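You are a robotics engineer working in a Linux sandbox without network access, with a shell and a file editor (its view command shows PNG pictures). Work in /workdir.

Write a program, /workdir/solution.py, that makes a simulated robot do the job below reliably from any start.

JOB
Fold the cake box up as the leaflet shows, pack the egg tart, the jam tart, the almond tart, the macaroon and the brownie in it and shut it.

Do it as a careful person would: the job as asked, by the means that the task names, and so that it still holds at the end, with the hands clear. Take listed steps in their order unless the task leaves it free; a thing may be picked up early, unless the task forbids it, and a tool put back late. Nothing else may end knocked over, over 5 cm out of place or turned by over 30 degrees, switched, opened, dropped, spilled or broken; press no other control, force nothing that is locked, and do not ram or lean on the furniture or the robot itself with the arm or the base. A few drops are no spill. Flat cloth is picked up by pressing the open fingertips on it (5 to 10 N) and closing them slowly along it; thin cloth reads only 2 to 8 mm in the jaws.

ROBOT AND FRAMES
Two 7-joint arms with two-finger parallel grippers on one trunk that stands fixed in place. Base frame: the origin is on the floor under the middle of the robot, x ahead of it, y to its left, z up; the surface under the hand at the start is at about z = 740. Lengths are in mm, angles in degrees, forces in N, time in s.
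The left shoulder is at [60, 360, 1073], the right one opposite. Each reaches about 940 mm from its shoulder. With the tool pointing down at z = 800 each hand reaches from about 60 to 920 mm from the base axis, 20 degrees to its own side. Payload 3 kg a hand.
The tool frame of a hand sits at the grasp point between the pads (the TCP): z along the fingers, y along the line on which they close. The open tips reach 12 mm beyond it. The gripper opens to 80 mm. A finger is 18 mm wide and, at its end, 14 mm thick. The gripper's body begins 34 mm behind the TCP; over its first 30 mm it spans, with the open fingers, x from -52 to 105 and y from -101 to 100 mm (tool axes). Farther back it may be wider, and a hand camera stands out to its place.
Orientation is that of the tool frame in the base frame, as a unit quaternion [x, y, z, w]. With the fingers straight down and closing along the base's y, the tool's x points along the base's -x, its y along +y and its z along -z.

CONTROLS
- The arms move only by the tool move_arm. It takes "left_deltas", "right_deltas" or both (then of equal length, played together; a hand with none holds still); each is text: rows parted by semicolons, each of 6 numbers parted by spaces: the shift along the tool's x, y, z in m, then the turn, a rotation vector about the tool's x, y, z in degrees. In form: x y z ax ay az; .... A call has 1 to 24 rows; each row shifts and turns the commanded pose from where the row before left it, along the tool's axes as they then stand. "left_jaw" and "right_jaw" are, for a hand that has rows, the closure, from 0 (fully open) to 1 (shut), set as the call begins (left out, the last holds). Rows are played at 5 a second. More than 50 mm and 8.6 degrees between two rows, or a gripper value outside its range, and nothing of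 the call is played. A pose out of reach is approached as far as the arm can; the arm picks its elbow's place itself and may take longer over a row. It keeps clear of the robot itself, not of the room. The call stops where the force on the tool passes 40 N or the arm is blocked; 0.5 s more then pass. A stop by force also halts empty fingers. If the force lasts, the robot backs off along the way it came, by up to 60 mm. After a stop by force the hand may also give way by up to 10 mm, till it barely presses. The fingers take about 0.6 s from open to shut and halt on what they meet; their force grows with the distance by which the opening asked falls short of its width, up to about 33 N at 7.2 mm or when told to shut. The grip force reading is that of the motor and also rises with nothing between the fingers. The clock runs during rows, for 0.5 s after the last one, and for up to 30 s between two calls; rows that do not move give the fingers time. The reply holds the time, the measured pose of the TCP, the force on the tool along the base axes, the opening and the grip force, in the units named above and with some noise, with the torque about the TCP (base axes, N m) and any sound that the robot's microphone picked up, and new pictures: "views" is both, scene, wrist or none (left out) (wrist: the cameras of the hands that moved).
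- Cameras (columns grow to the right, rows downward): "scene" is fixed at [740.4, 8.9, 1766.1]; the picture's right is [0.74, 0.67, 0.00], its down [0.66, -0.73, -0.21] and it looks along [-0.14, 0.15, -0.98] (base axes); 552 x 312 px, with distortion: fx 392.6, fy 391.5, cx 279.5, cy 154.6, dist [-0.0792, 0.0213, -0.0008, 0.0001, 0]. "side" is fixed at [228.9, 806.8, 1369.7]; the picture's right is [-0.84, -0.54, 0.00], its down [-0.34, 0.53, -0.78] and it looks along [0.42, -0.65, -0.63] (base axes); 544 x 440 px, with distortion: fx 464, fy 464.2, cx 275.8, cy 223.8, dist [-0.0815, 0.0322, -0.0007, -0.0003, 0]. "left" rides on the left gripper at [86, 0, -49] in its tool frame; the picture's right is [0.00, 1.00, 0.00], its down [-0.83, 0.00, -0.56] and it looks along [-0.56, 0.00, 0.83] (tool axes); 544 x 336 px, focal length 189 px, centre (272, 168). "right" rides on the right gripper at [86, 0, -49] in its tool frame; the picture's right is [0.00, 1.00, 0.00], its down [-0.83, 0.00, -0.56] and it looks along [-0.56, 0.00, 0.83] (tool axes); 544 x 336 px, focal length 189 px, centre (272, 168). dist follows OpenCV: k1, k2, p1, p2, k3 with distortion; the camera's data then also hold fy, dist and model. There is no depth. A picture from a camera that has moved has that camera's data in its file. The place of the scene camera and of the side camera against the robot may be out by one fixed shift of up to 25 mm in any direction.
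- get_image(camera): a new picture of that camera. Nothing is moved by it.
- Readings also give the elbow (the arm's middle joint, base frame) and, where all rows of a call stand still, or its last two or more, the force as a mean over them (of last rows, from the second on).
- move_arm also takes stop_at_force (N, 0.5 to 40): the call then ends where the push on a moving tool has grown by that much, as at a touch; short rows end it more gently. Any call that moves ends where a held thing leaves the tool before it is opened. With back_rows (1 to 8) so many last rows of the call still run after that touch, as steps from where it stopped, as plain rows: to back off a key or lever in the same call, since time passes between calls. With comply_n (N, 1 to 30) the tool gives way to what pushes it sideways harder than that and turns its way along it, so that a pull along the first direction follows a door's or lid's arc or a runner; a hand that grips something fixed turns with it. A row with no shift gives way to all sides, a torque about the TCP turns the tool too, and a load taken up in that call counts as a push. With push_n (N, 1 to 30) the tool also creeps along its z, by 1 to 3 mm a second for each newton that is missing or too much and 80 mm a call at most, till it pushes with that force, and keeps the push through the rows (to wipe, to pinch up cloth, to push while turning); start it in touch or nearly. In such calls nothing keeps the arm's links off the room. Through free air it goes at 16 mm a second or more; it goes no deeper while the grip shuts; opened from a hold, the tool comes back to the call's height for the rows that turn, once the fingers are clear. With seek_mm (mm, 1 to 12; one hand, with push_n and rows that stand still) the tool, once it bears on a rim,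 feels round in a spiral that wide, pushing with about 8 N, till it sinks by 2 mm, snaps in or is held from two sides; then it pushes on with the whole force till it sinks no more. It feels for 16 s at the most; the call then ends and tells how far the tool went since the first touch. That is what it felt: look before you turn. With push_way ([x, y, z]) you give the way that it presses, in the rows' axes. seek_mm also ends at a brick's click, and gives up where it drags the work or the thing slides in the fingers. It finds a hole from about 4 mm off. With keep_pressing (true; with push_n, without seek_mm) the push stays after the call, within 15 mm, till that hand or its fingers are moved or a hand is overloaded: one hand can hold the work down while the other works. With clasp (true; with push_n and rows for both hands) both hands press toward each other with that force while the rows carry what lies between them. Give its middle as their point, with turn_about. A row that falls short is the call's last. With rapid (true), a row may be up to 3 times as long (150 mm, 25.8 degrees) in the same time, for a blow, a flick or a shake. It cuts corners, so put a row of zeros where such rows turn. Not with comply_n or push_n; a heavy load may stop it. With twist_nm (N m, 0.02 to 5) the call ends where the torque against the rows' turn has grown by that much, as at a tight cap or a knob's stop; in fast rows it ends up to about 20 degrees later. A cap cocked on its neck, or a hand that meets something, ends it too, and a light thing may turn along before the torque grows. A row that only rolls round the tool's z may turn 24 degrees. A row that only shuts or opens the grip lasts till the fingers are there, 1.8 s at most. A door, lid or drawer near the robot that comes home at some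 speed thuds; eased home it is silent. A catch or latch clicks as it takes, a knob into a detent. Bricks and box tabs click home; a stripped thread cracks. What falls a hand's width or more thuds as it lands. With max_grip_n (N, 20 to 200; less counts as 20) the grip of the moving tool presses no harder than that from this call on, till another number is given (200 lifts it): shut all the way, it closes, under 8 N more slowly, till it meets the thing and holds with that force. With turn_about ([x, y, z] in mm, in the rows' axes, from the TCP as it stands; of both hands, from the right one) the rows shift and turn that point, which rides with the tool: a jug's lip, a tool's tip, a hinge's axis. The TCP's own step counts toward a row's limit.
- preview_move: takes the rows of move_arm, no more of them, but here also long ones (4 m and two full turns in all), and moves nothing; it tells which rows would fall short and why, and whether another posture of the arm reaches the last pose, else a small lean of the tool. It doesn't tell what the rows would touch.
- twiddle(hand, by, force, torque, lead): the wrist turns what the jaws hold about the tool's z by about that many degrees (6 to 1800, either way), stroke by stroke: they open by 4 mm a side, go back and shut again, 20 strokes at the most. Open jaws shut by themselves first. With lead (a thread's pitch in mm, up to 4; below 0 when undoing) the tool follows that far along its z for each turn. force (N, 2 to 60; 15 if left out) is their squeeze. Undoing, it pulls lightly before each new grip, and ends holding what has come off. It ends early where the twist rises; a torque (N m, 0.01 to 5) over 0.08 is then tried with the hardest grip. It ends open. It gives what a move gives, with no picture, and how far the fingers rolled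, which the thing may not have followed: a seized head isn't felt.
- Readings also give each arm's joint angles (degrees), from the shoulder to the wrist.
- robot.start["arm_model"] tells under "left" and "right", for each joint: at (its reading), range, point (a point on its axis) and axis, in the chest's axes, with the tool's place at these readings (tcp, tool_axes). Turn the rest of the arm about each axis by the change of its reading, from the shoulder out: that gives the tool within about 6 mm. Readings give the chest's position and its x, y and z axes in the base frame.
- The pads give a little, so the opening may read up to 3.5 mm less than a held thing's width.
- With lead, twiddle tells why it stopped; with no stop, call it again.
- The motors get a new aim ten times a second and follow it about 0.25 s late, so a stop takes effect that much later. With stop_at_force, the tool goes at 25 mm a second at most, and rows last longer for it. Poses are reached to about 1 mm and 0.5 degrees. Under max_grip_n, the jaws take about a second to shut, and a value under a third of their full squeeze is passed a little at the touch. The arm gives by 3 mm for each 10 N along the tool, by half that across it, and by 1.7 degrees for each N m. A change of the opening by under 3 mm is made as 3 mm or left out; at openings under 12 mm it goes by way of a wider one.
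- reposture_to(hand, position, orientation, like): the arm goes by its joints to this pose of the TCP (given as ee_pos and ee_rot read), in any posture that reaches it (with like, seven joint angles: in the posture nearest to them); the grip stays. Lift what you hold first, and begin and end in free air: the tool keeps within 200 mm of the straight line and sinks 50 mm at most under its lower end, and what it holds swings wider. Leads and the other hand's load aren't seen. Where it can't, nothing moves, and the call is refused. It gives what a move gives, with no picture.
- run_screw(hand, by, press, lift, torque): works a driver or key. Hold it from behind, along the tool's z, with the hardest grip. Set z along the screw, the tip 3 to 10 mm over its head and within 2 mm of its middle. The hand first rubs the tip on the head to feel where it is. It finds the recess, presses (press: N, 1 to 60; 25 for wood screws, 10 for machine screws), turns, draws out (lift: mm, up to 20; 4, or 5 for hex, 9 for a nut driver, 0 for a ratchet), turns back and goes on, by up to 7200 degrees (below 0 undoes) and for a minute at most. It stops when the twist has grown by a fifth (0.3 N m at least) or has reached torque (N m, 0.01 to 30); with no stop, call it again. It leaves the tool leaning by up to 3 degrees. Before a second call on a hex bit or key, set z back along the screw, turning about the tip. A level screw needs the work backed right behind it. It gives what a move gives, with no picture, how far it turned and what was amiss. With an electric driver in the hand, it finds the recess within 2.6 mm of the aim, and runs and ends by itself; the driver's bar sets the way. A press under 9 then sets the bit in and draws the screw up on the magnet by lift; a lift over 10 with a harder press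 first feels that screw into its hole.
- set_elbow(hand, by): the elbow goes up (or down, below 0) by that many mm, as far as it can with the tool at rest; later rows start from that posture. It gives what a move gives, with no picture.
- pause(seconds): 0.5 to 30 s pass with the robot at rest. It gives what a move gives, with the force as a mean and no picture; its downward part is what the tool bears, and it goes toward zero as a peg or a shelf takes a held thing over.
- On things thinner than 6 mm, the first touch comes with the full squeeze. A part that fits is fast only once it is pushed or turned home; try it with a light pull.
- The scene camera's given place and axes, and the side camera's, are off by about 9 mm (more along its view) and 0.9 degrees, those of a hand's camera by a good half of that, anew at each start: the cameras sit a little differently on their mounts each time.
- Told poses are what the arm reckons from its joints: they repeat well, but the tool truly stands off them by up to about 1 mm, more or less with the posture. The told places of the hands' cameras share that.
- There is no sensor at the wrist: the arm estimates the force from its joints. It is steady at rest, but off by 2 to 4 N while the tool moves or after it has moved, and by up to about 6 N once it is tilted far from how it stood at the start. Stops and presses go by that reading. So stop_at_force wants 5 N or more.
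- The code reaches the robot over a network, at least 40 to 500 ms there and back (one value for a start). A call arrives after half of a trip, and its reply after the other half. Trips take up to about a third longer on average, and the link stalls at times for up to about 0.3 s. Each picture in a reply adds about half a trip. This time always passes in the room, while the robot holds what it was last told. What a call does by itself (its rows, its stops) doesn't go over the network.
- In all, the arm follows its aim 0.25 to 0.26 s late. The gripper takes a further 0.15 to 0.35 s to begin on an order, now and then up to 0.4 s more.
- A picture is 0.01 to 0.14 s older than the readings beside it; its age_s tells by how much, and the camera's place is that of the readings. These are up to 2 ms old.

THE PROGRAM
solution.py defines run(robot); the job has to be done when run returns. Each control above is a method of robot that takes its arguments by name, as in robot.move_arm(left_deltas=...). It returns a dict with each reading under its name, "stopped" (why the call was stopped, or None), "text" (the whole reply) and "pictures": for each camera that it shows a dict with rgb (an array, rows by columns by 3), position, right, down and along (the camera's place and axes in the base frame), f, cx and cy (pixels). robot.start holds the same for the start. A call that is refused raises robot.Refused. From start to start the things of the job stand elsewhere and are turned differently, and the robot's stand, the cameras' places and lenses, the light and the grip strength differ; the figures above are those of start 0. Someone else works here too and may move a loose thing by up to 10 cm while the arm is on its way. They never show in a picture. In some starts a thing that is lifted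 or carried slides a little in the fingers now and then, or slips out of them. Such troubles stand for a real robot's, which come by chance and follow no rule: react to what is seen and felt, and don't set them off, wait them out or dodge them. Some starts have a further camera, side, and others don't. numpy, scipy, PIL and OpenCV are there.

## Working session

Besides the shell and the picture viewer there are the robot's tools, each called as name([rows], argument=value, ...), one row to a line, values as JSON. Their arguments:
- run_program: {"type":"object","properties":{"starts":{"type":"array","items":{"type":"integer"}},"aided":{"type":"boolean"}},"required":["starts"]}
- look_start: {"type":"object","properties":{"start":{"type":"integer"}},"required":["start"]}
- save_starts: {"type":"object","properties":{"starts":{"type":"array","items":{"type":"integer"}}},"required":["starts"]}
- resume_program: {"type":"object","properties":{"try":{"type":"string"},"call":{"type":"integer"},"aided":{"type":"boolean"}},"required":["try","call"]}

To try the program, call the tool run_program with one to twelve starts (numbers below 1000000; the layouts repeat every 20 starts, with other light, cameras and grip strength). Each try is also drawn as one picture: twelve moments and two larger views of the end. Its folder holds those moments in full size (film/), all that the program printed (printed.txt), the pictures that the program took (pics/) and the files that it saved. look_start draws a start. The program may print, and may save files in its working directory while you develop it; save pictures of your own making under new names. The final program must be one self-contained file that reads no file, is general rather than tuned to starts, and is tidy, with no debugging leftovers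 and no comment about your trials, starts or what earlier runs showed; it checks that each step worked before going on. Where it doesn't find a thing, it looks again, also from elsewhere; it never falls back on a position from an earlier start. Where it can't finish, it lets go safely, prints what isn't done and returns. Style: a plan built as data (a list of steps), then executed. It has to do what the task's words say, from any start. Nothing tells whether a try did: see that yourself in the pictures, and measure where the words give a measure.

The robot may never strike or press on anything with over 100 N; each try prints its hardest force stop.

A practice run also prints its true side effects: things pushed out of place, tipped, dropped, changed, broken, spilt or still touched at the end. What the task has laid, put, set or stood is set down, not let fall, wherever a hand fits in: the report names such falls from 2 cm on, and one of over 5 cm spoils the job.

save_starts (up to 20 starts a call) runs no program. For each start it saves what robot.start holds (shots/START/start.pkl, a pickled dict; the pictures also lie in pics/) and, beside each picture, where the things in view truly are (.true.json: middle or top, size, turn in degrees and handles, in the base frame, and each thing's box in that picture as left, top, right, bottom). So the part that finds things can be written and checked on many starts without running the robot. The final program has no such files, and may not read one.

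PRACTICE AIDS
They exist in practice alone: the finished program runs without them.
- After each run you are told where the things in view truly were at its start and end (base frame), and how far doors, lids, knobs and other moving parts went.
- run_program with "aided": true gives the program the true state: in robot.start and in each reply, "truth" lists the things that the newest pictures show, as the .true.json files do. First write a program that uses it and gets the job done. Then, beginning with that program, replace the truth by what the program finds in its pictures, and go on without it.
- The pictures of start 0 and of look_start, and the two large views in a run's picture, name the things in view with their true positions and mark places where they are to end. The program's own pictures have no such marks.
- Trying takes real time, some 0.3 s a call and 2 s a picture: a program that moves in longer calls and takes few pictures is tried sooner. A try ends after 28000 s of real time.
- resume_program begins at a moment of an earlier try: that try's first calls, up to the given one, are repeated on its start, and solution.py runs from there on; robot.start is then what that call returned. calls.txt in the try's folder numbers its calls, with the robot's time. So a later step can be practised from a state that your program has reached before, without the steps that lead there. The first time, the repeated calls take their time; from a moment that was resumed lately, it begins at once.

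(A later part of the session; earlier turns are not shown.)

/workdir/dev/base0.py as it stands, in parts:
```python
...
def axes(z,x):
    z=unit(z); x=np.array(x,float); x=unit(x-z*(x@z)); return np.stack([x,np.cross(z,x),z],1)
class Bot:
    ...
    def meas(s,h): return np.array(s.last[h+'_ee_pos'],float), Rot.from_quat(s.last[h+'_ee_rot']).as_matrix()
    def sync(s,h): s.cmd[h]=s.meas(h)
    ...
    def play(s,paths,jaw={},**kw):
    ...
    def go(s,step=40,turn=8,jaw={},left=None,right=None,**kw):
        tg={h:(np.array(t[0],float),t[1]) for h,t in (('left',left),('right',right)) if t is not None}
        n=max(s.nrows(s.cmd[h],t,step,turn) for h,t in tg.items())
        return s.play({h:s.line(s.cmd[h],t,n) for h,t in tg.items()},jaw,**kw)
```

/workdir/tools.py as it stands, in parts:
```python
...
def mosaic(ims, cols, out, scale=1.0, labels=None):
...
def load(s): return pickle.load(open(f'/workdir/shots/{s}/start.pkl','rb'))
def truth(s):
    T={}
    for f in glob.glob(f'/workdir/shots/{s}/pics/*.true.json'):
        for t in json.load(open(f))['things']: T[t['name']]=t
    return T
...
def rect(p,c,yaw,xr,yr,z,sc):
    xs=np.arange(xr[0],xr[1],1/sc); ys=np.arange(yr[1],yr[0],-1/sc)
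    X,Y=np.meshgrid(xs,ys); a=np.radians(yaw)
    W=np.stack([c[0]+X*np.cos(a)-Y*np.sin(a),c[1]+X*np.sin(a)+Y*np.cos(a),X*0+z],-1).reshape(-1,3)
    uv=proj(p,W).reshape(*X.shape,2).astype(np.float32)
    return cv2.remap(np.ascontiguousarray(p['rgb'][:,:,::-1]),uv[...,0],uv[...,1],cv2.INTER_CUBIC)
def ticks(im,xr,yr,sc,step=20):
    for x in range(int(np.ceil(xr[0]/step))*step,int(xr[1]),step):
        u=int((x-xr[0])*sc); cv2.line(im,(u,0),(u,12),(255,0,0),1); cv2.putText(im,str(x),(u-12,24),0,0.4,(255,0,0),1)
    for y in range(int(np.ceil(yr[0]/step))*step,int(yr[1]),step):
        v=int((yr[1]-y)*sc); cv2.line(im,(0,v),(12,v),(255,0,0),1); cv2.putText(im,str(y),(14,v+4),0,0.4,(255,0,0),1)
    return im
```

View /workdir/tmp/a.png

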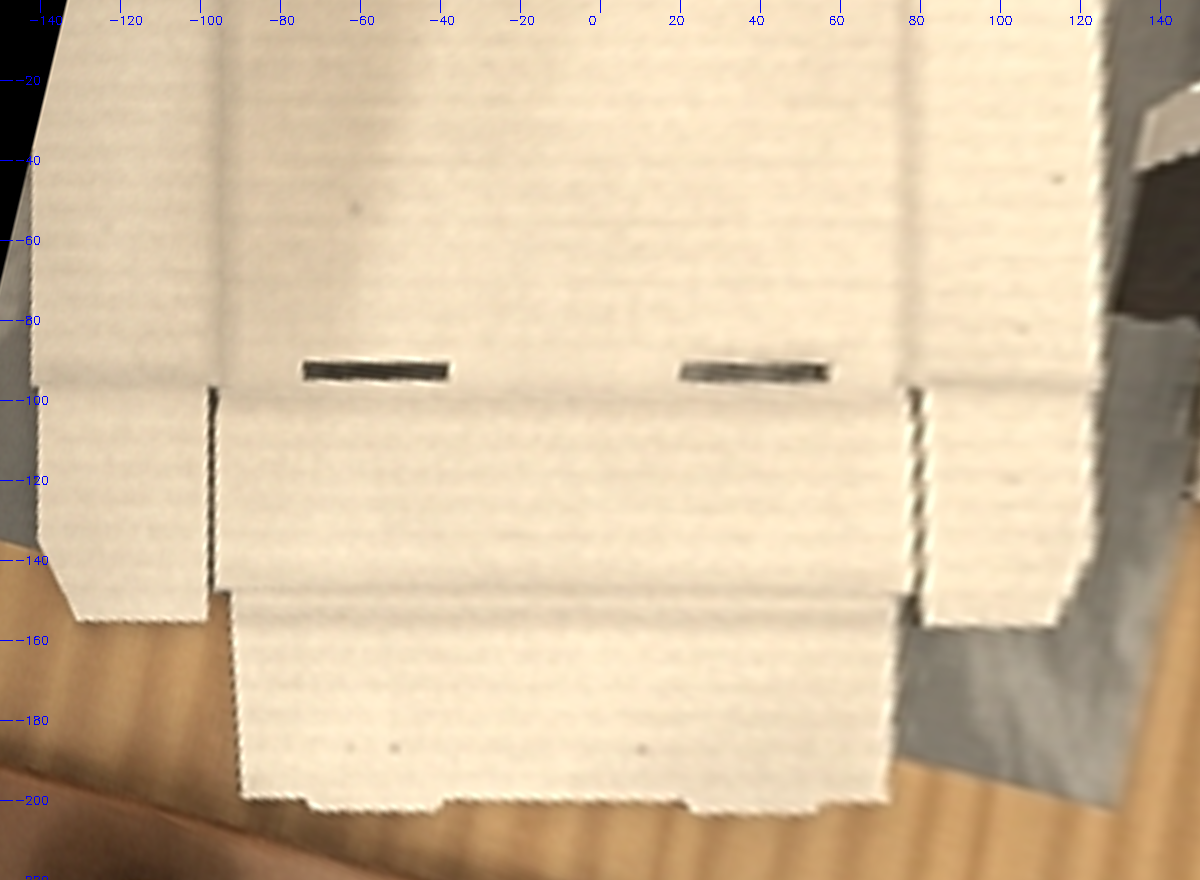

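View /workdir/tmp/b.png

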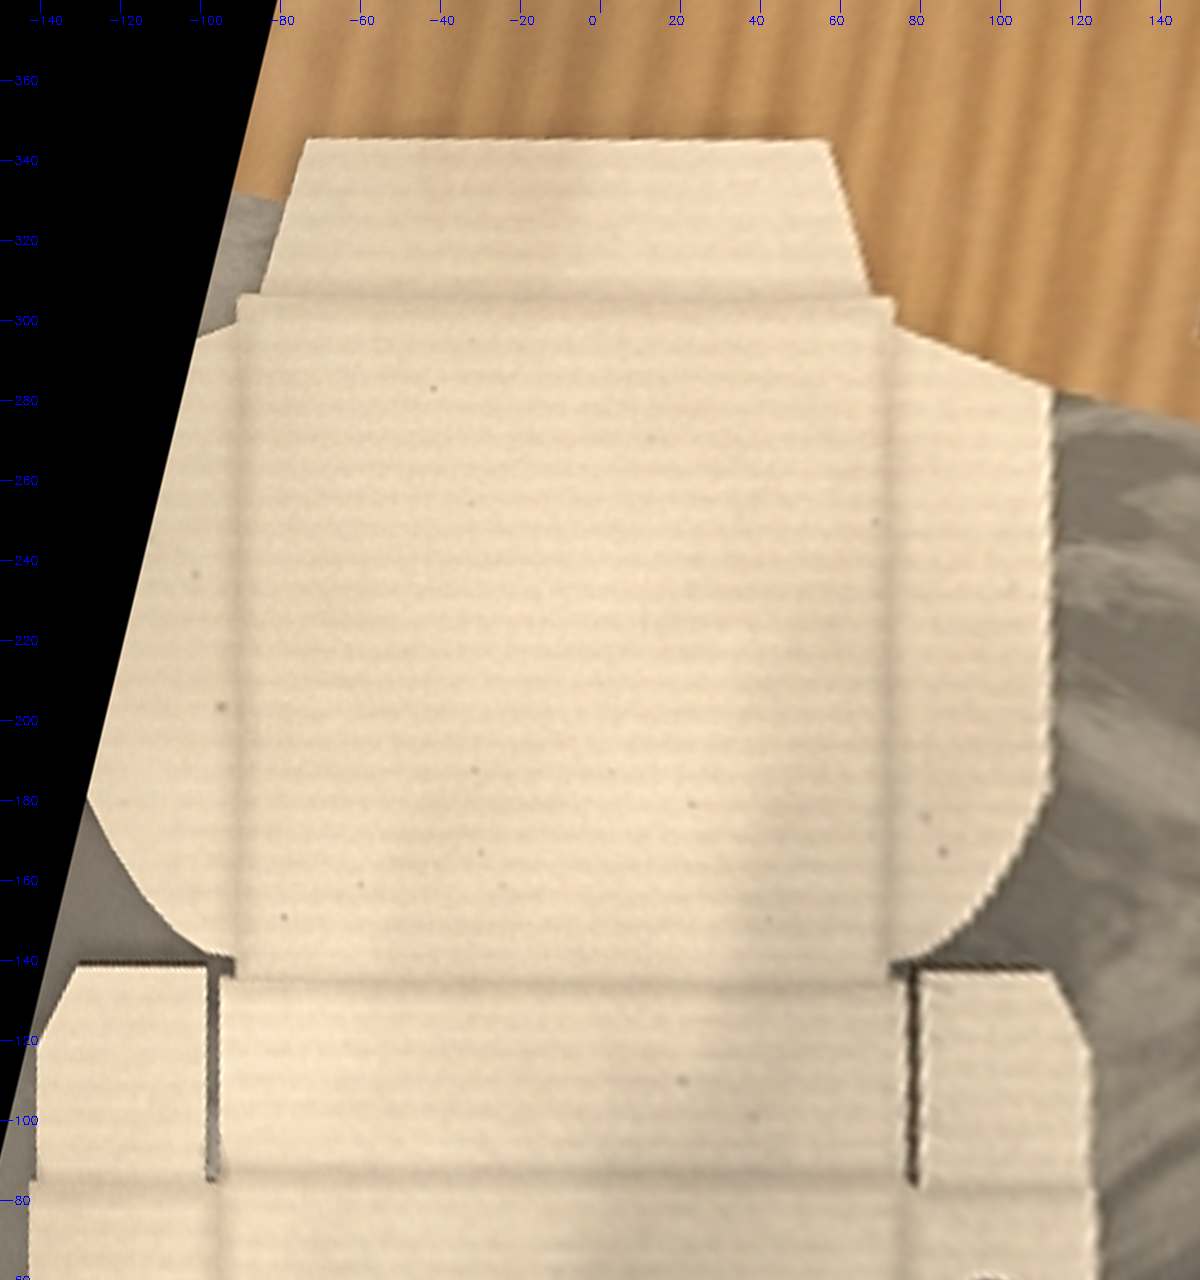

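```bash
cd /workdir; cat > tmp/g.py <<'E'
import sys; sys.path.insert(0,'/workdir')
from tools import *
from collections import defaultdict
acc=defaultdict(list)
for s in range(20):
    T=truth(s); b=T['cake box']; 
    P=[t for n,t in T.items() if 'pivot' in t]
    a=np.radians(b['yaw'])
    if 'cake box lid' in T:
        d=np.array(T['cake box lid']['centre'])-b['centre']; a=(a+np.arctan2(-d[0],d[1]))/2
    R=np.array([[np.cos(a),-np.sin(a)],[np.sin(a),np.cos(a)]])
    for t in P:
        for k in ('centre','pivot','handles'):
            if k in t: acc[t['name'],k].append(R.T@(np.ravel(t[k])[:2]-b['centre'][:2]))
    sh=np.array([60,-360]); 
    bd=T.get('brown pastry board')
    print(s,b['centre'][:2],b['yaw'],'dist right',int(np.linalg.norm(b['centre'][:2]-sh)), bd and bd['centre'][:2], T.get('blue saucer',{}).get('centre'))
for k in sorted(acc): print(k,len(acc[k]),np.round(np.mean(acc[k],0),1),np.round(np.std(acc[k],0),1))
ims=[]
for s in range(20):
    p=load(s)['pictures']['scene']
    ims.append(ticks(rect(p,(0,0),0,(300,1100),(-500,800),740,0.4),(300,1100),(-500,800),0.4,100))
mosaic(ims[:10],5,'tmp/a.png',labels=list(range(10)))
mosaic(ims[10:],5,'tmp/b.png',labels=list(range(10,20)))
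E
python3 tmp/g.py
```

```text
0 [657.0, 213.0] 13.0 dist right 827 None [720.0, -300.0, 758.0]
1 [657.0, 222.0] -12.0 dist right 833 [651.0, -76.0] [770.0, -300.0, 758.0]
2 [520.0, 210.0] -7.0 dist right 732 None [670.0, -300.0, 758.0]
3 [626.0, 154.0] 6.0 dist right 764 [600.0, -130.0] [720.0, -350.0, 758.0]
4 [695.0, 115.0] 24.0 dist right 793 [658.0, -177.0] None
5 [649.0, 260.0] -9.0 dist right 855 [650.0, -30.0] [770.0, -250.0, 758.0]
6 [656.0, 215.0] 21.0 dist right 828 [567.0, -97.0] [720.0, -300.0, 758.0]
7 [730.0, 172.0] -18.0 dist right 855 [695.0, -125.0] None
8 [580.0, 60.0] -18.0 dist right 668 [584.0, -229.0] None
9 [663.0, 216.0] -3.0 dist right 833 [697.0, -74.0] None
10 [660.0, 58.0] 0.0 dist right 731 [700.0, -230.0] None
11 [726.0, 272.0] -3.0 dist right 918 [700.0, -30.0] None
12 [612.0, 265.0] 15.0 dist right 833 [498.0, -60.0] [670.0, -250.0, 758.0]
13 [622.0, 159.0] 3.0 dist right 764 None [670.0, -350.0, 758.0]
14 [598.0, 71.0] 8.0 dist right 689 [685.0, -221.0] None
15 [637.0, 223.0] -2.0 dist right 820 None None
16 [696.0, 121.0] -14.0 dist right 797 [650.0, -180.0] [770.0, -400.0, 758.0]
17 [558.0, 112.0] -12.0 dist right 686 [590.0, -179.0] None
18 [716.0, 162.0] 7.0 dist right 838 [663.0, -171.0] [820.0, -350.0, 758.0]
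19 [644.0, 59.0] 0.0 dist right 718 None None
('cake box back wall', 'centre') 19 [  0.  115.8] [0.6 0.4]
('cake box back wall', 'pivot') 19 [-0.  91.7] [0.5 0.4]
('cake box front wall', 'centre') 15 [ 1.000e-01 -1.156e+02] [0.8 0.4]
('cake box front wall', 'pivot') 15 [ -0.1 -91.6] [0.8 0.4]
('cake box inner wall', 'centre') 5 [-1.000e-01 -1.697e+02] [1.  0.4]
('cake box inner wall', 'handles') 5 [  -0.2 -185.6] [0.9 0.4]
('cake box inner wall', 'pivot') 5 [  -0.2 -146.3] [1.  0.3]
('cake box left back ear', 'centre') 20 [-110.5  115.4] [0.6 0.6]
('cake box left back ear', 'handles') 20 [-100.8  135.7] [0.6 0.6]
('cake box left back ear', 'pivot') 20 [-111.2   88.1] [0.5 0.8]
('cake box left front ear', 'centre') 13 [-110.4 -117.5] [0.9 0.7]
('cake box left front ear', 'handles') 13 [-100.6 -140.1] [0.9 0.5]
('cake box left front ear', 'pivot') 13 [-111.   -88.3] [0.7 0.7]
('cake box left lid wing', 'centre') 9 [-101.   229.4] [1.  0.6]
('cake box left lid wing', 'handles') 9 [-114.1  240.3] [1.  0.8]
('cake box left lid wing', 'pivot') 9 [-82.1 226.4] [0.9 0.8]
('cake box left side', 'centre') 20 [-110.5    0. ] [0.4 0.7]
('cake box left side', 'pivot') 20 [-86.4  -0. ] [0.4 0.5]
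('cake box lid', 'centre') 7 [  0.3 226.5] [0.6 0.4]
('cake box lid', 'pivot') 7 [1.000e-01 1.397e+02] [0.4 0.3]
('cake box right back ear', 'centre') 11 [110.6 115.2] [0.6 0.6]
('cake box right back ear', 'handles') 11 [106.4 135.8] [0.6 0.6]
('cake box right back ear', 'pivot') 11 [111.3  88.2] [0.4 0.6]
('cake box right front ear', 'centre') 1 [ 109.3 -118.6] [0. 0.]
('cake box right front ear', 'handles') 1 [ 105.  -141.3] [0. 0.]
('cake box right front ear', 'pivot') 1 [110.7 -89.2] [0. 0.]
('cake box right lid wing', 'centre') 3 [100.8 229.4] [0.9 0.1]
('cake box right lid wing', 'handles') 3 [114.3 240.5] [0.5 0. ]
('cake box right lid wing', 'pivot') 3 [ 82.2 226.2] [0.6 0.2]
('cake box right side', 'centre') 10 [1.108e+02 1.000e-01] [0.4 0.6]
('cake box right side', 'pivot') 10 [86.6  0.1] [0.3 0.5]
('cake box wall top', 'centre') 12 [   0.3 -143.4] [1.2 0.3]
('cake box wall top', 'pivot') 12 [   0.3 -139.5] [0.8 0.4]
```

View /workdir/tmp/a.png

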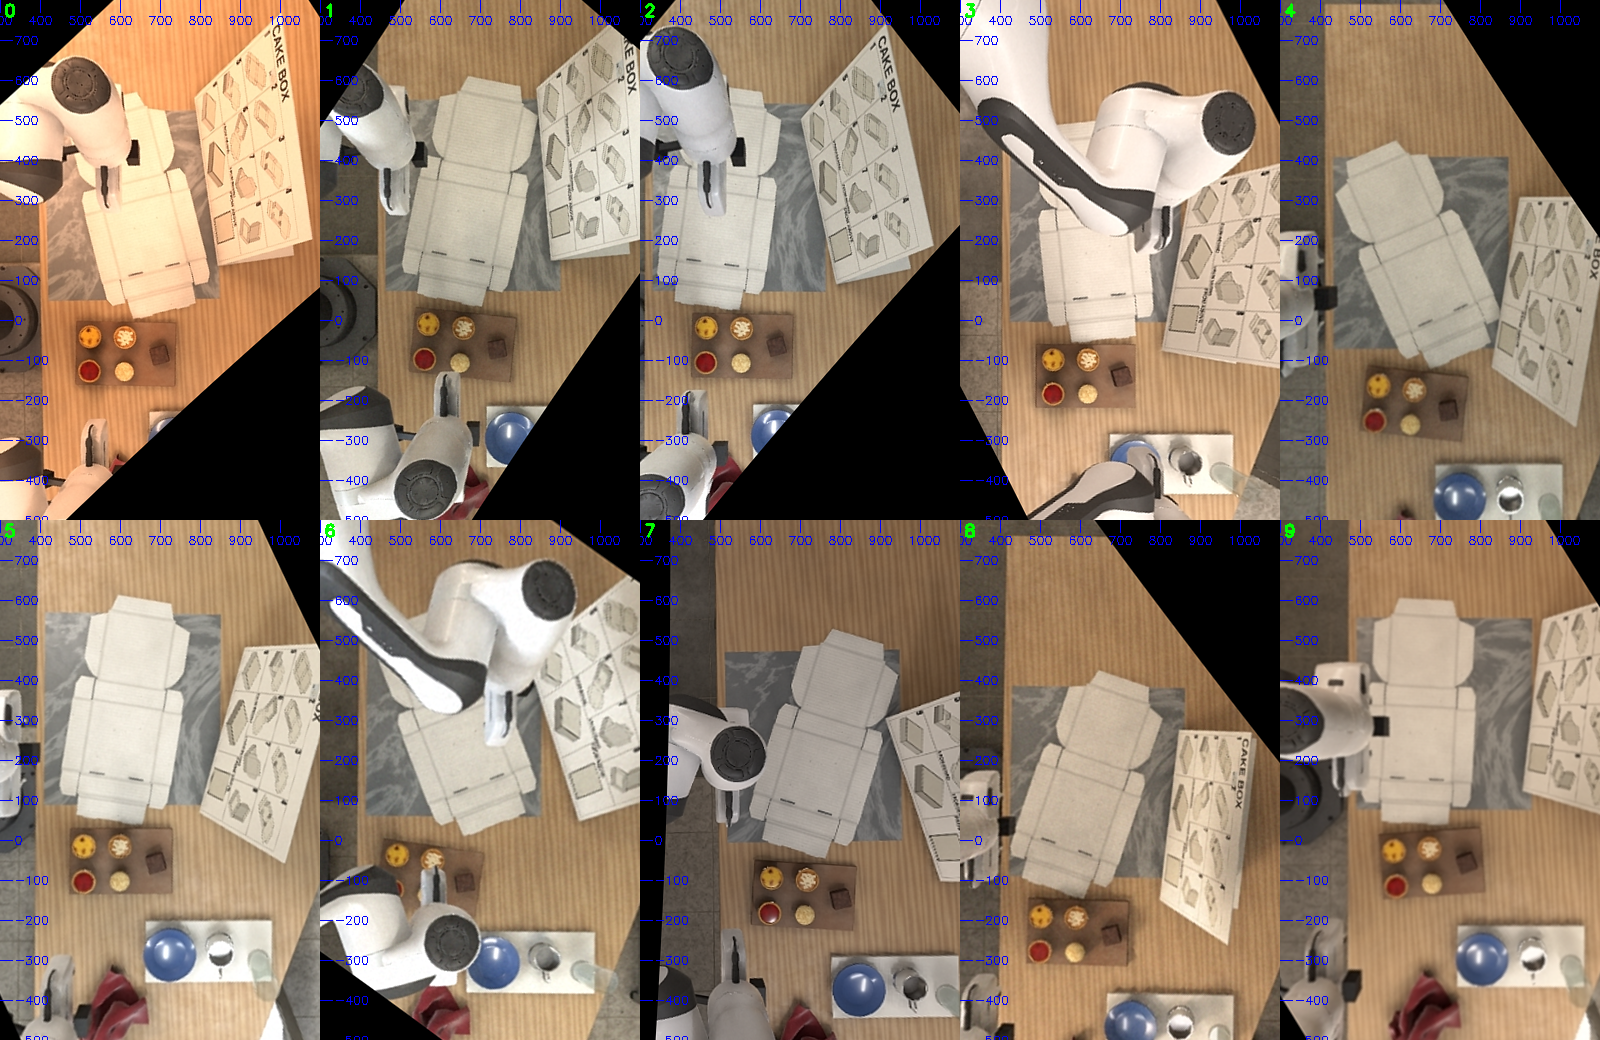

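View /workdir/tmp/b.png

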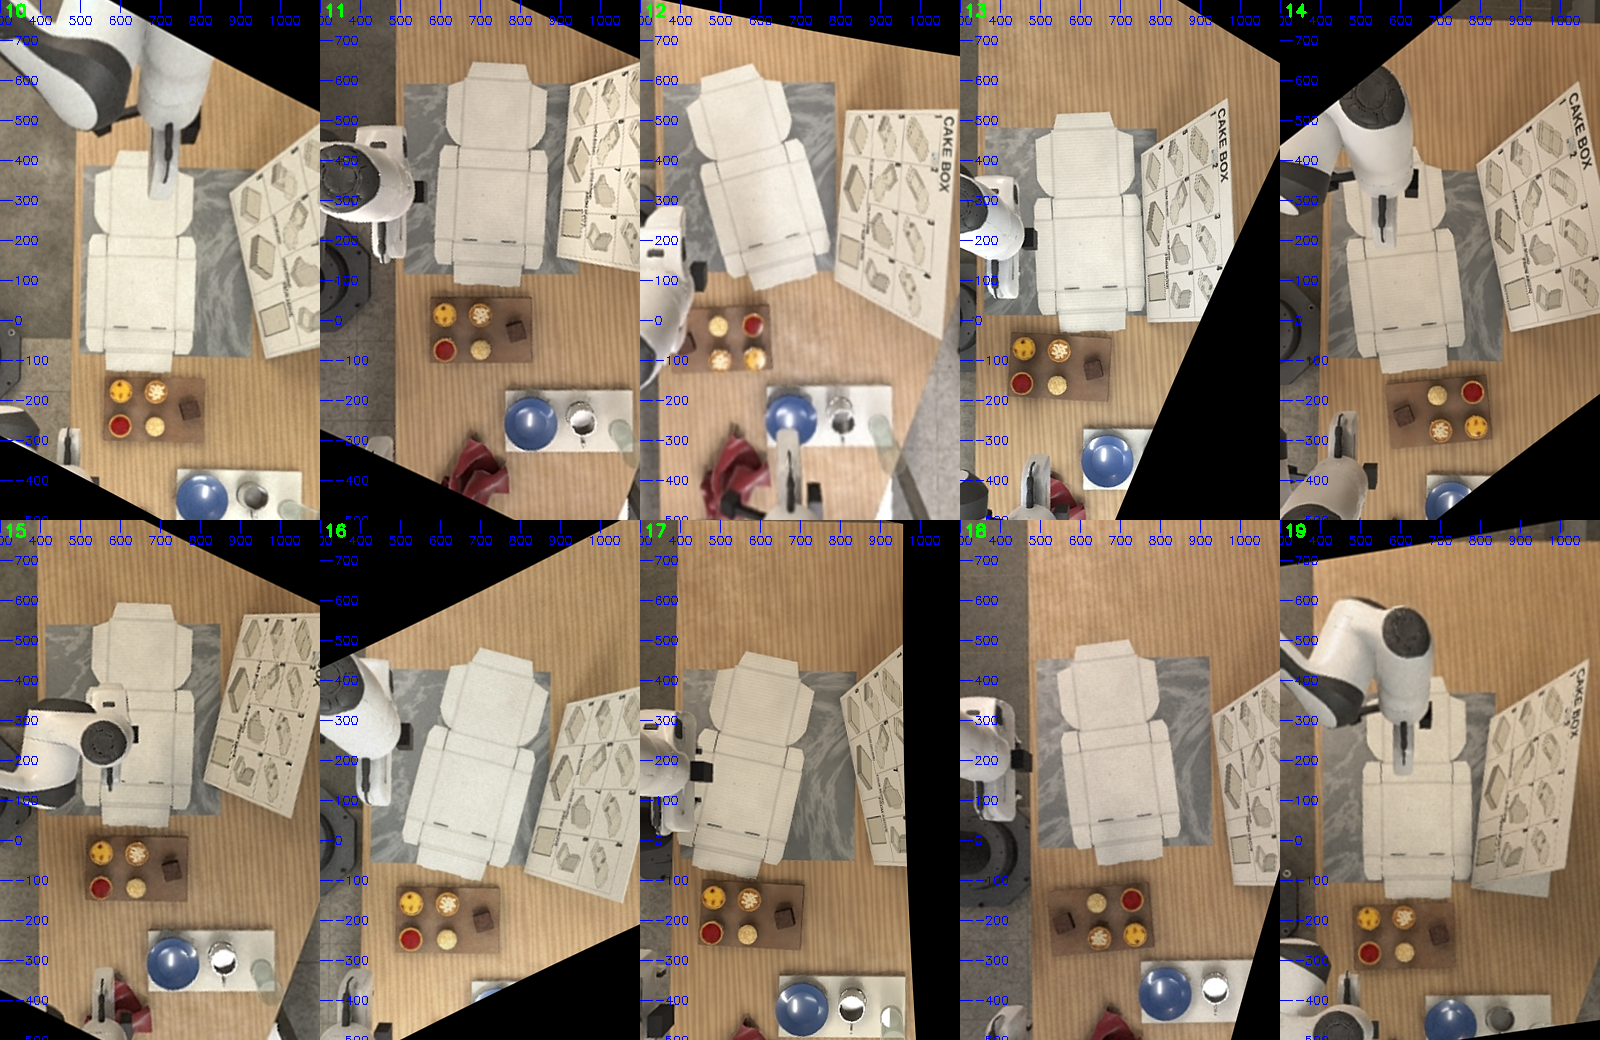

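```bash
cd /workdir; cat >> dev/base0.py <<'E'
SH={'left side':'LS','right side':'RS','left front ear':'LF','right front ear':'RF','left back ear':'LB','right back ear':'RB','front wall':'FW','wall top':'WT','inner wall':'IW','back wall':'BW','lid':'LID','left lid wing':'LW','right lid wing':'RW','lid flap':'FL'}
class Dev(Bot):
    def __init__(s,robot):
        super().__init__(robot); s.T={}; s.take(robot.start)
    def take(s,r):
        seen={t['name']:t for t in r.get('truth',[])}; s.T.update(seen); return seen
    def frame(s):
        t=s.T['cake box']; s.c=np.array([*t['centre'][:2],740.]); s.yaw=t['yaw']; s.B=Rot.from_euler('z',s.yaw,degrees=True).as_matrix()
    def P(s,p,z=(0,0,-1),x=(-1,0,0)): return (s.c+s.B@np.array(p,float), s.B@axes(z,x))
    def st(s,tag,cams=('side',)):
        seen={}
        for c in cams: seen.update(s.take(s.r.get_image(camera=c)))
        b=seen.get('cake box',{})
        print(tag,'|',b.get('centre'),b.get('yaw'),b.get('tilt'),' '.join(f"{SH[n[9:]]}={t['now']:.0f}" for n,t in seen.items() if n[9:] in SH and (abs(t['now'])>0.5)),'|',s.f())
    def f(s):
        o=''
        for h in ('left','right'):
            p,R=s.meas(h); o+=f" {h[0]}{s.B.T@(p-s.c)} F{s.B.T@np.array(s.last[h+'_contact_force'])}"
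        return o
def tilt(az,t):
    """tool z and x for a hand leaning toward azimuth az (deg) by t, camera on the upper side"""
    a,t=np.radians(az),np.radians(t); h=np.array([np.cos(a),np.sin(a),0])
    return dict(z=-h*np.sin(t)-np.array([0,0,1])*np.cos(t), x=-h*np.cos(t)+np.array([0,0,1])*np.sin(t))
E
cat > dev/e2.py <<'E'
def run(robot):
    b=Dev(robot); b.frame()
    b.go(left=b.P((0,40,120)))
    b.go(left=b.P((0,40,22)))
    r=b.go(left=b.P((0,40,8)),step=2,stop_at_force=6); b.st('touch')
    p,R=b.cmd['left']
    b.go(left=(p+[0,60,0],R),step=15,push_n=8); b.st('drag')
    b.sync('left'); p,R=b.cmd['left']
    b.go(left=(p+[0,0,80],R)); b.st('up'); b.frame()
    b.go(left=b.P((-160,0,100)))
    H=dict(z=(0,np.sin(0.6),-np.cos(0.6)),x=(0,-np.cos(0.6),-np.sin(0.6)))
    H=tilt(-60,35)
    b.go(right=b.P((40,-40,120),**H),jaw={'right':1})
    b.go(right=b.P((40,-40,25),**H)); print(b.last['right_joint angles'])
    b.go(right=b.P((40,-40,8),**H),step=2,stop_at_force=10); b.st('hold')
    b.go(left=b.P((-150,0,25)))
    b.go(left=b.P((-150,0,5)),step=2,stop_at_force=6); b.st('table')
    z0=b.meas('left')[0][2]-740+1
    b.go(left=b.P((-150,0,z0)))
    b.go(left=b.P((-138,0,z0)),step=1,stop_at_force=5); b.st('edge')
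    x0=(b.B.T@(b.meas('left')[0]-b.c))[0]
    def arc(a): a=np.radians(a); return b.P((x0+47*(1-np.cos(a)),0,z0+47*np.sin(a)*0.9))
    for A in ((4,8,12,16),(20,25,30,35),(40,45,50,55)):
        b.play({'left':[arc(a) for a in A]}); b.st(f'arc{A[-1]}')
    for x in (-105,-95,-85,-75):
        b.go(left=b.P((x,0,42)),step=4); b.st(f'push{x}')
    b.go(left=b.P((-140,0,42)),step=10); b.st('free')
    robot.pause(seconds=10); b.st('later')
E
cat dev/base0.py dev/e2.py > solution.py
```

```text
(no output)
```

run_program(starts=[10], aided=true)

```text
start 10: the program ran to its end; ended at 56 s after 37 calls; force stops 0; side effects: none; picture: runs/003_start10/film.png
truly, at the start (base frame, mm): cake box middle [660.0, 58.0, 741.0], turned 0.0 degrees; egg tart middle [615.0, -188.0, 761.0], turned -90.0 degrees; cake box inside top [660.0, 60.0, 743.0], turned 0.0 degrees; jam tart middle [615.0, -272.0, 761.0], turned -86.0 degrees; almond tart middle [700.0, -188.0, 761.0], turned -82.0 degrees; macaroon middle [700.0, -272.0, 762.0], turned -78.0 degrees; brownie middle [785.0, -230.0, 761.0], turned -74.0 degrees; brown pastry board middle [700.0, -230.0, 745.0], turned -90.0 degrees; cake box back wall middle [661.0, 174.0, 741.0], turned to -0.0 degrees (shut 90.0, open 0.0); cake box left back ear middle [551.0, 175.0, 741.0], turned to 0.0 degrees (shut 90.0, open 0.0); cake box lid middle [662.0, 285.0, 741.0], turned to 0.0 degrees (shut 90.0, open 0.0); cake box right back ear middle [772.0, 173.0, 741.0], turned to 0.0 degrees (shut 90.0, open 0.0); cake box left lid wing middle [561.0, 289.0, 741.0], turned to 0.0 degrees (shut 90.0, open 0.0); red napkin middle [668.0, -627.0, 768.0], its own corners [[647.0, -597.0, 741.0],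 [666.0, -751.0, 741.0], [764.0, -563.0, 767.0], [682.0, -478.0, 749.0]], 21% lying open; cake box left side middle [550.0, 59.0, 741.0], turned to 0.0 degrees (shut 90.0, open 0.0); cake box right lid wing middle [763.0, 287.0, 741.0], turned to 0.0 degrees (shut 90.0, open 0.0)
truly, at the end (base frame, mm): cake box middle [666.0, 93.0, 742.0], turned 0.0 degrees; egg tart middle [615.0, -188.0, 761.0], turned -90.0 degrees; cake box inside top [666.0, 95.0, 743.0], turned 0.0 degrees; jam tart middle [615.0, -272.0, 761.0], turned -86.0 degrees; almond tart middle [700.0, -188.0, 761.0], turned -82.0 degrees; macaroon middle [700.0, -272.0, 762.0], turned -78.0 degrees; brownie middle [785.0, -230.0, 761.0], turned -74.0 degrees; cake box left side middle [556.0, 94.0, 741.0], turned to -0.0 degrees (shut 90.0, open 0.0); cake box front wall middle [665.0, -22.0, 742.0], turned to 0.0 degrees (shut 90.0, open 0.0); cake box right side middle [777.0, 93.0, 742.0], turned to 0.0 degrees (shut 90.0, open 0.0); cake box wall top middle [665.0, -50.0, 742.0], turned to 0.0 degrees (shut 90.0, open 0.0); cake box right front ear middle [776.0, -25.0, 742.0], turned to 0.0 degrees (shut 90.0, open 0.0); cake box left back ear middle [557.0, 210.0, 742.0], turned to 0.0 degrees (shut 90.0, open 0.0); cake box left front ear middle [555.0, -23.0, 742.0], turned to 0.0 degrees (shut 90.0, open 0.0); cake box inner wall middle [665.0, -77.0, 742.0], turned to 0.0 degrees (shut 90.0, open 0.0); cake box back wall middle [667.0, 209.0, 741.0], turned to -0.0 degrees (shut 90.0, open 0.0)
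truly, parts that move: cake box back wall turns from 90 (shut) to 0 (open) degrees: -0 at the start, -0 to -0 on the way, -0 at the end; cake box left back ear turns from 90 (shut) to 0 (open) degrees: 0 at the start, 0 to 0 on the way, 0 at the end; cake box lid turns from 90 (shut) to 0 (open) degrees: 0 at the start, 0 to 0 on the way, 0 at the end; cake box right back ear turns from 90 (shut) to 0 (open) degrees: 0 at the start, 0 to 0 on the way, 0 at the end; cake box left lid wing turns from 90 (shut) to 0 (open) degrees: 0 at the start, 0 to 0 on the way, 0 at the end; cake box left side turns from 90 (shut) to 0 (open) degrees: 0 at the start, 0 to 0 on the way, -0 at the end; cake box right lid wing turns from 90 (shut) to 0 (open) degrees: 0 at the start, 0 to 0 on the way, 0 at the end; cake box right side turns from 90 (shut) to 0 (open) degrees: 0 at the start, 0 to 0 on the way, 0 at the end
STOP stopped in row 6 (left hand): the force on the tool changed by as much as was asked; the commanded pose now lies on the row's line, as far along as the tool got
touch | [660.0, 58.0, 742.0] 0.0 0  |  l[ 0.9 39.7 15.1] F[0.2 0.5 0.1] r[-147.7 -433.6  245.9] F[ 0.2  2.2 -0.7]
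drag | [661.0, 93.0, 741.0] -1.0 0  |  l[ 0.9 98.2 15. ] F[-0.1 -3.3  6.8] r[-147.8 -433.6  245.9] F[ 0.   2.3 -0.2]
up | [661.0, 93.0, 741.0] -1.0 0  |  l[ 0.5 99.6 90.6] F[ 0.6 -0.8 -1.2] r[-147.5 -433.5  245.8] F[ 0.1  2.9 -0.3]
[18.6, 68.2, 12.5, 59.4, 27.0, 59.7, 69.3]
STOP stopped in row 9 (right hand): the force on the tool changed by as much as was asked; the commanded pose now lies on the row's line, as far along as the tool got
hold | [661.0, 93.0, 741.0] -1.0 0  |  l[-160.4    1.3   96.2] F[ 0.8 -1.1 -0.4] r[ 41.1 -40.1  17.9] F[0.2 0.3 1.2]
STOP stopped in row 7 (left hand): the force on the tool changed by as much as was asked; the commanded pose now lies on the row's line, as far along as the tool got
table | [662.0, 93.0, 742.0] -1.0 0  |  l[-150.6    1.    12.3] F[-1.3 -0.8  0.7] r[ 39.6 -40.4  18. ] F[-0.6 -0.2  0.6]
edge | [666.0, 93.0, 742.0] -1.0 0  |  l[-138.3    0.9   12.9] F[-0.7 -0.5 -0.8] r[ 39.6 -40.4  18. ] F[-0.7 -0.   0.5]
arc16 | [666.0, 93.0, 742.0] -1.0 0  |  l[-137.2    0.9   24.5] F[-0.8 -0.9 -1.1] r[ 39.6 -40.4  18. ] F[-0.5  0.1  0.6]
arc35 | [666.0, 93.0, 742.0] -1.0 0  |  l[-129.8    0.6   37.3] F[ 0.4  0.3 -0.1] r[ 39.6 -40.4  18. ] F[-1.1  0.1  1.2]
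arc55 | [666.0, 93.0, 742.0] -1.0 0  |  l[-118.2    0.6   47.8] F[-0.2 -1.4 -1.4] r[ 39.6 -40.4  18. ] F[-0.7  0.2  0.4]
push-105 | [666.0, 93.0, 742.0] -1.0 0  |  l[-105.3    1.1   41.6] F[-0.2 -0.6 -0.2] r[ 39.6 -40.4  18. ] F[-0.8  0.3  0.2]
push-95 | [666.0, 93.0, 742.0] -1.0 0  |  l[-95.5   0.4  41.7] F[ 0.  -0.8 -0.1] r[ 39.6 -40.4  18.1] F[-0.6  0.1  0.4]
push-85 | [666.0, 93.0, 742.0] -1.0 0  |  l[-85.4   1.1  42. ] F[ 0.6 -0.4 -1.2] r[ 39.6 -40.4  18.1] F[-0.7  0.2  0.5]
push-75 | [666.0, 93.0, 742.0] -1.0 0  |  l[-75.7   1.2  41.5] F[-0.8 -1.  -0.5] r[ 39.6 -40.4  18.1] F[-0.9  0.1  0.4]
free | [666.0, 93.0, 742.0] 0.0 0  |  l[-141.     0.6   42.2] F[ 0.6 -0.6  0. ] r[ 39.6 -40.4  18. ] F[-0.5 -0.4  1.1]
later | [666.0, 93.0, 742.0] 0.0 0  |  l[-141.     0.6   42.2] F[ 0.6 -0.6  0. ] r[ 39.6 -40.4  18. ] F[-0.5 -0.4  1.1]
```

```bash
cd /workdir; cat > dev/e2.py <<'E'
def run(robot):
    b=Dev(robot); b.frame()
    b.go(left=b.P((0,40,120)))
    b.go(left=b.P((0,40,22)))
    b.go(left=b.P((0,40,13)),step=3); b.st('press')
    b.go(left=b.P((0,100,13)),step=10); b.st('drag')
    b.go(left=b.P((20,100,13)),step=10); b.st('drag')
    p,R=b.cmd['left']
    b.go(left=(p,Rot.from_euler('z',10,degrees=True).as_matrix()@R),turn=2); b.st('turn')
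    b.go(left=(p,R),turn=2); b.st('turn')
    b.go(left=(p+[0,0,80],R)); b.st('up'); b.frame()
    b.go(left=b.P((-160,0,100)))
    H=tilt(-60,35)
    b.go(right=b.P((40,-40,120),**H),jaw={'right':1})
    b.go(right=b.P((40,-40,22),**H))
    b.go(right=b.P((40,-40,14),**H),step=2); b.st('hold')
    b.go(left=b.P((-150,0,25)))
    z0=13.2
    b.go(left=b.P((-150,0,z0)),step=5)
    for x in (-144,-143,-142,-141):
        b.go(left=b.P((x,0,z0))); b.st('edge')
    x0=-141
    def arc(a): a=np.radians(a); return b.P((x0+47*(1-np.cos(a)),0,z0+47*np.sin(a)*0.9))
    for A in ((4,8,12,16),(20,25,30,35),(40,45,50,55)):
        b.play({'left':[arc(a) for a in A]}); b.st(f'arc{A[-1]}')
    for x in (-105,-95,-85,-75):
        b.go(left=b.P((x,0,42)),step=4); b.st(f'push{x}')
    b.go(left=b.P((-140,0,42)),step=10); b.st('free')
    robot.pause(seconds=10); b.st('later')
E
cat dev/base0.py dev/e2.py > solution.py
```

```text
(no output)
```

run_program(starts=[10], aided=true)

```text
start 10: the program ran to its end; ended at 61 s after 47 calls; force stops 0; side effects: tart box is still touched; picture: runs/004_start10/film.png
truly, at the start (base frame, mm): cake box middle [660.0, 58.0, 741.0], turned 0.0 degrees; egg tart middle [615.0, -188.0, 761.0], turned -90.0 degrees; cake box inside top [660.0, 60.0, 743.0], turned 0.0 degrees; jam tart middle [615.0, -272.0, 761.0], turned -86.0 degrees; almond tart middle [700.0, -188.0, 761.0], turned -82.0 degrees; macaroon middle [700.0, -272.0, 762.0], turned -78.0 degrees; brownie middle [785.0, -230.0, 761.0], turned -74.0 degrees; brown pastry board middle [700.0, -230.0, 745.0], turned -90.0 degrees; cake box back wall middle [661.0, 174.0, 741.0], turned to -0.0 degrees (shut 90.0, open 0.0); cake box left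 back ear middle [551.0, 175.0, 741.0], turned to 0.0 degrees (shut 90.0, open 0.0); cake box lid middle [662.0, 285.0, 741.0], turned to 0.0 degrees (shut 90.0, open 0.0); cake box right back ear middle [772.0, 173.0, 741.0], turned to 0.0 degrees (shut 90.0, open 0.0); cake box left lid wing middle [561.0, 289.0, 741.0], turned to 0.0 degrees (shut 90.0, open 0.0); red napkin middle [668.0, -627.0, 768.0], its own corners [[647.0, -597.0, 741.0], [666.0, -751.0, 741.0], [764.0, -563.0, 767.0], [682.0, -478.0, 749.0]], 21% lying open; cake box left side middle [550.0, 59.0, 741.0], turned to 0.0 degrees (shut 90.0, open 0.0); cake box right lid wing middle [763.0, 287.0, 741.0], turned to 0.0 degrees (shut 90.0, open 0.0)
truly, at the end (base frame, mm): cake box middle [675.0, 86.0, 741.0], turned -1.0 degrees; egg tart middle [615.0, -188.0, 761.0], turned -90.0 degrees; cake box inside top [675.0, 88.0, 743.0], turned -1.0 degrees; jam tart middle [615.0, -272.0, 761.0], turned -86.0 degrees; almond tart middle [700.0, -188.0, 761.0], turned -82.0 degrees; macaroon middle [700.0, -272.0, 762.0], turned -78.0 degrees; brownie middle [785.0, -230.0, 761.0], turned -74.0 degrees; cake box left side middle [564.0, 88.0, 742.0], turned to 1.2 degrees (shut 90.0, open 0.0); cake box right side middle [785.0, 85.0, 742.0], turned to 0.0 degrees (shut 90.0, open 0.0); cake box front wall middle [673.0, -30.0, 742.0], turned to 0.0 degrees (shut 90.0, open 0.0); cake box right front ear middle [783.0, -33.0, 742.0], turned to 0.0 degrees (shut 90.0, open 0.0); cake box wall top middle [673.0, -57.0, 742.0], turned to 0.0 degrees (shut 90.0, open 0.0); cake box left back ear middle [566.0, 203.0, 742.0], turned to 0.0 degrees (shut 90.0, open 0.0); cake box left front ear middle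 [562.0, -30.0, 742.0], turned to 0.0 degrees (shut 90.0, open 0.0); cake box inner wall middle [672.0, -84.0, 742.0], turned to -0.0 degrees (shut 90.0, open 0.0); cake box back wall middle [676.0, 202.0, 741.0], turned to 0.0 degrees (shut 90.0, open 0.0)
truly, parts that move: cake box back wall turns from 90 (shut) to 0 (open) degrees: -0 at the start, -0 to -0 on the way, 0 at the end; cake box left back ear turns from 90 (shut) to 0 (open) degrees: 0 at the start, 0 to 0 on the way, 0 at the end; cake box lid turns from 90 (shut) to 0 (open) degrees: 0 at the start, 0 to 0 on the way, 0 at the end; cake box right back ear turns from 90 (shut) to 0 (open) degrees: 0 at the start, 0 to 0 on the way, 0 at the end; cake box left lid wing turns from 90 (shut) to 0 (open) degrees: 0 at the start, 0 to 0 on the way, 0 at the end; cake box left side turns from 90 (shut) to 0 (open) degrees: 0 at the start, 0 to 1.2 on the way, 1.2 at the end; cake box right lid wing turns from 90 (shut) to 0 (open) degrees: 0 at the start, 0 to 0 on the way, 0 at the end; cake box right side turns from 90 (shut) to 0 (open) degrees: 0 at the start, 0 to 0 on the way, 0 at the end
press | [660.0, 58.0, 741.0] 0.0 0  |  l[ 0.8 39.7 15.1] F[-1.9 -0.2  3.2] r[-147.8 -433.6  245.9] F[ 0.1  2.1 -0.7]
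drag | [661.0, 86.0, 741.0] -1.0 0  |  l[ -0.1 100.2  15. ] F[ 1.1 -3.   4.3] r[-147.8 -433.7  245.8] F[ 0.3  2.2 -0.8]
drag | [675.0, 86.0, 741.0] 0.0 0  |  l[ 19.8 100.1  15.3] F[-3.7  0.   7.1] r[-148.  -433.6  246. ] F[ 0.   2.3 -0.6]
turn | [675.0, 85.0, 741.0] 0.0 0  |  l[ 21.  100.   15.2] F[-0.8 -0.1  5.3] r[-147.9 -433.6  245.9] F[ 0.   2.2 -0.5]
turn | [673.0, 86.0, 741.0] -1.0 0  |  l[ 20.5 100.2  15.2] F[ 0.9 -1.8  5.3] r[-147.8 -433.6  245.9] F[ 0.1  2.2 -0.5]
up | [673.0, 86.0, 741.0] -1.0 0  |  l[ 20.3 100.1  92.5] F[-1.4  0.6 -0.4] r[-147.8 -433.6  245.9] F[ 0.3  1.9 -0.3]
hold | [673.0, 86.0, 741.0] -1.0 0  |  l[-160.    -0.3  100.1] F[-0.7 -1.2  0.1] r[ 40.5 -39.8  17.8] F[-2.5 -0.2  7.3]
edge | [674.0, 86.0, 741.0] -1.0 0  |  l[-144.1   -0.5   13.5] F[ 0.  -0.6 -0.7] r[ 40.7 -39.7  17.8] F[-1.6  0.4  7.2]
edge | [674.0, 86.0, 741.0] -1.0 0  |  l[-142.6    0.    13.8] F[-0.3 -0.  -1.2] r[ 40.7 -39.7  17.8] F[-1.3  0.3  6.9]
edge | [674.0, 86.0, 741.0] -1.0 0  |  l[-142.5   -0.2   13.7] F[-2.4  1.  -1.3] r[ 40.7 -39.7  17.8] F[-1.2  0.5  7. ]
edge | [675.0, 86.0, 741.0] -1.0 0  |  l[-141.9   -0.5   13.8] F[-3.7  0.2  0.1] r[ 41.3 -39.4  18. ] F[1.1 1.2 6. ]
arc16 | [675.0, 86.0, 741.0] -1.0 0 LS=1 |  l[-139.1   -0.4   24.8] F[-0.3 -0.5 -1.1] r[ 41.3 -39.3  18. ] F[1.1 1.3 5.7]
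arc35 | [675.0, 86.0, 741.0] -1.0 0 LS=1 |  l[-132.    -0.6   37.3] F[-0.2  0.3 -1.4] r[ 41.3 -39.3  17.9] F[1.1 1.3 5.7]
arc55 | [675.0, 86.0, 741.0] -1.0 0 LS=1 |  l[-120.4   -0.2   47.9] F[ 0.4 -1.2 -1.1] r[ 41.3 -39.3  17.9] F[0.6 1.  6.3]
push-105 | [675.0, 86.0, 741.0] -1.0 0 LS=1 |  l[-104.5   -0.7   41.6] F[-0.8 -1.2 -0.2] r[ 41.3 -39.3  17.9] F[0.4 1.3 6.6]
push-95 | [675.0, 86.0, 741.0] -1.0 0 LS=1 |  l[-95.   -0.4  41.8] F[ 0.  -1.4 -0.1] r[ 41.3 -39.3  17.9] F[0.7 1.1 6.3]
push-85 | [675.0, 86.0, 741.0] -1.0 0 LS=1 |  l[-84.5   0.   42.1] F[ 0.3 -0.3 -0.1] r[ 41.3 -39.3  18. ] F[0.9 1.3 5.8]
push-75 | [675.0, 86.0, 741.0] -1.0 0 LS=1 |  l[-74.7  -0.2  42. ] F[-0.   0.9 -0.9] r[ 41.3 -39.3  17.9] F[0.7 1.4 6.2]
free | [675.0, 86.0, 741.0] -1.0 0 LS=1 |  l[-140.4   -0.4   42.6] F[-0.1  0.3 -0.8] r[ 41.3 -39.3  17.9] F[1.  1.5 6. ]
later | [675.0, 86.0, 741.0] -1.0 0 LS=1 |  l[-140.4   -0.4   42.6] F[-0.1  0.3 -0.8] r[ 41.3 -39.3  17.9] F[1.  1.5 6. ]
```

```bash
cd /workdir; cat > dev/e3.py <<'E'
def run(robot):
    b=Dev(robot); b.frame()
    def trial(tag,jaw,depth,step,d,H={},z0=15):
        b.frame(); c0=b.c.copy()
        b.go(left=b.P((0,40,z0+25),**H),jaw={'left':jaw})
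        b.go(left=b.P((0,40,z0+3),**H),step=10)
        b.go(left=b.P((0,40,z0-depth),**H),step=3)
        f0=np.array(b.last['left_contact_force'])
        b.go(left=b.P((d[0],40+d[1],z0-depth),**H),step=step)
        f1=np.array(b.last['left_contact_force']); z=b.meas('left')[0][2]-740
        b.go(left=b.P((d[0],40+d[1],z0+25),**H))
        b.take(robot.get_image(camera='side')); b.frame()
        print(tag,jaw,depth,step,d,'moved',b.c-c0,b.yaw,f0,f1,round(z,1))
    b.go(left=b.P((0,40,120)))
    trial('a',0,5,10,(0,40))
    trial('b',0,5,2,(0,40))
    trial('c',0,8,5,(0,-40))
    trial('d',1,5,5,(0,40))
    trial('e',1,2,2,(0,-40))
    trial('f',1,5,5,(0,40),tilt(90,30),z0=17.5)
    trial('g',1,5,5,(0,-40),tilt(90,30),z0=17.5)
    t=np.radians(20)
    trial('h',1,5,5,(0,40),dict(z=(0,np.sin(t),-np.cos(t))),z0=18.5)
    trial('i',1,5,5,(0,-40),dict(z=(0,np.sin(t),-np.cos(t))),z0=18.5)
    trial('j',0,1,2,(0,40))
E
cat dev/base0.py dev/e3.py > solution.py
```

```text
(no output)
```

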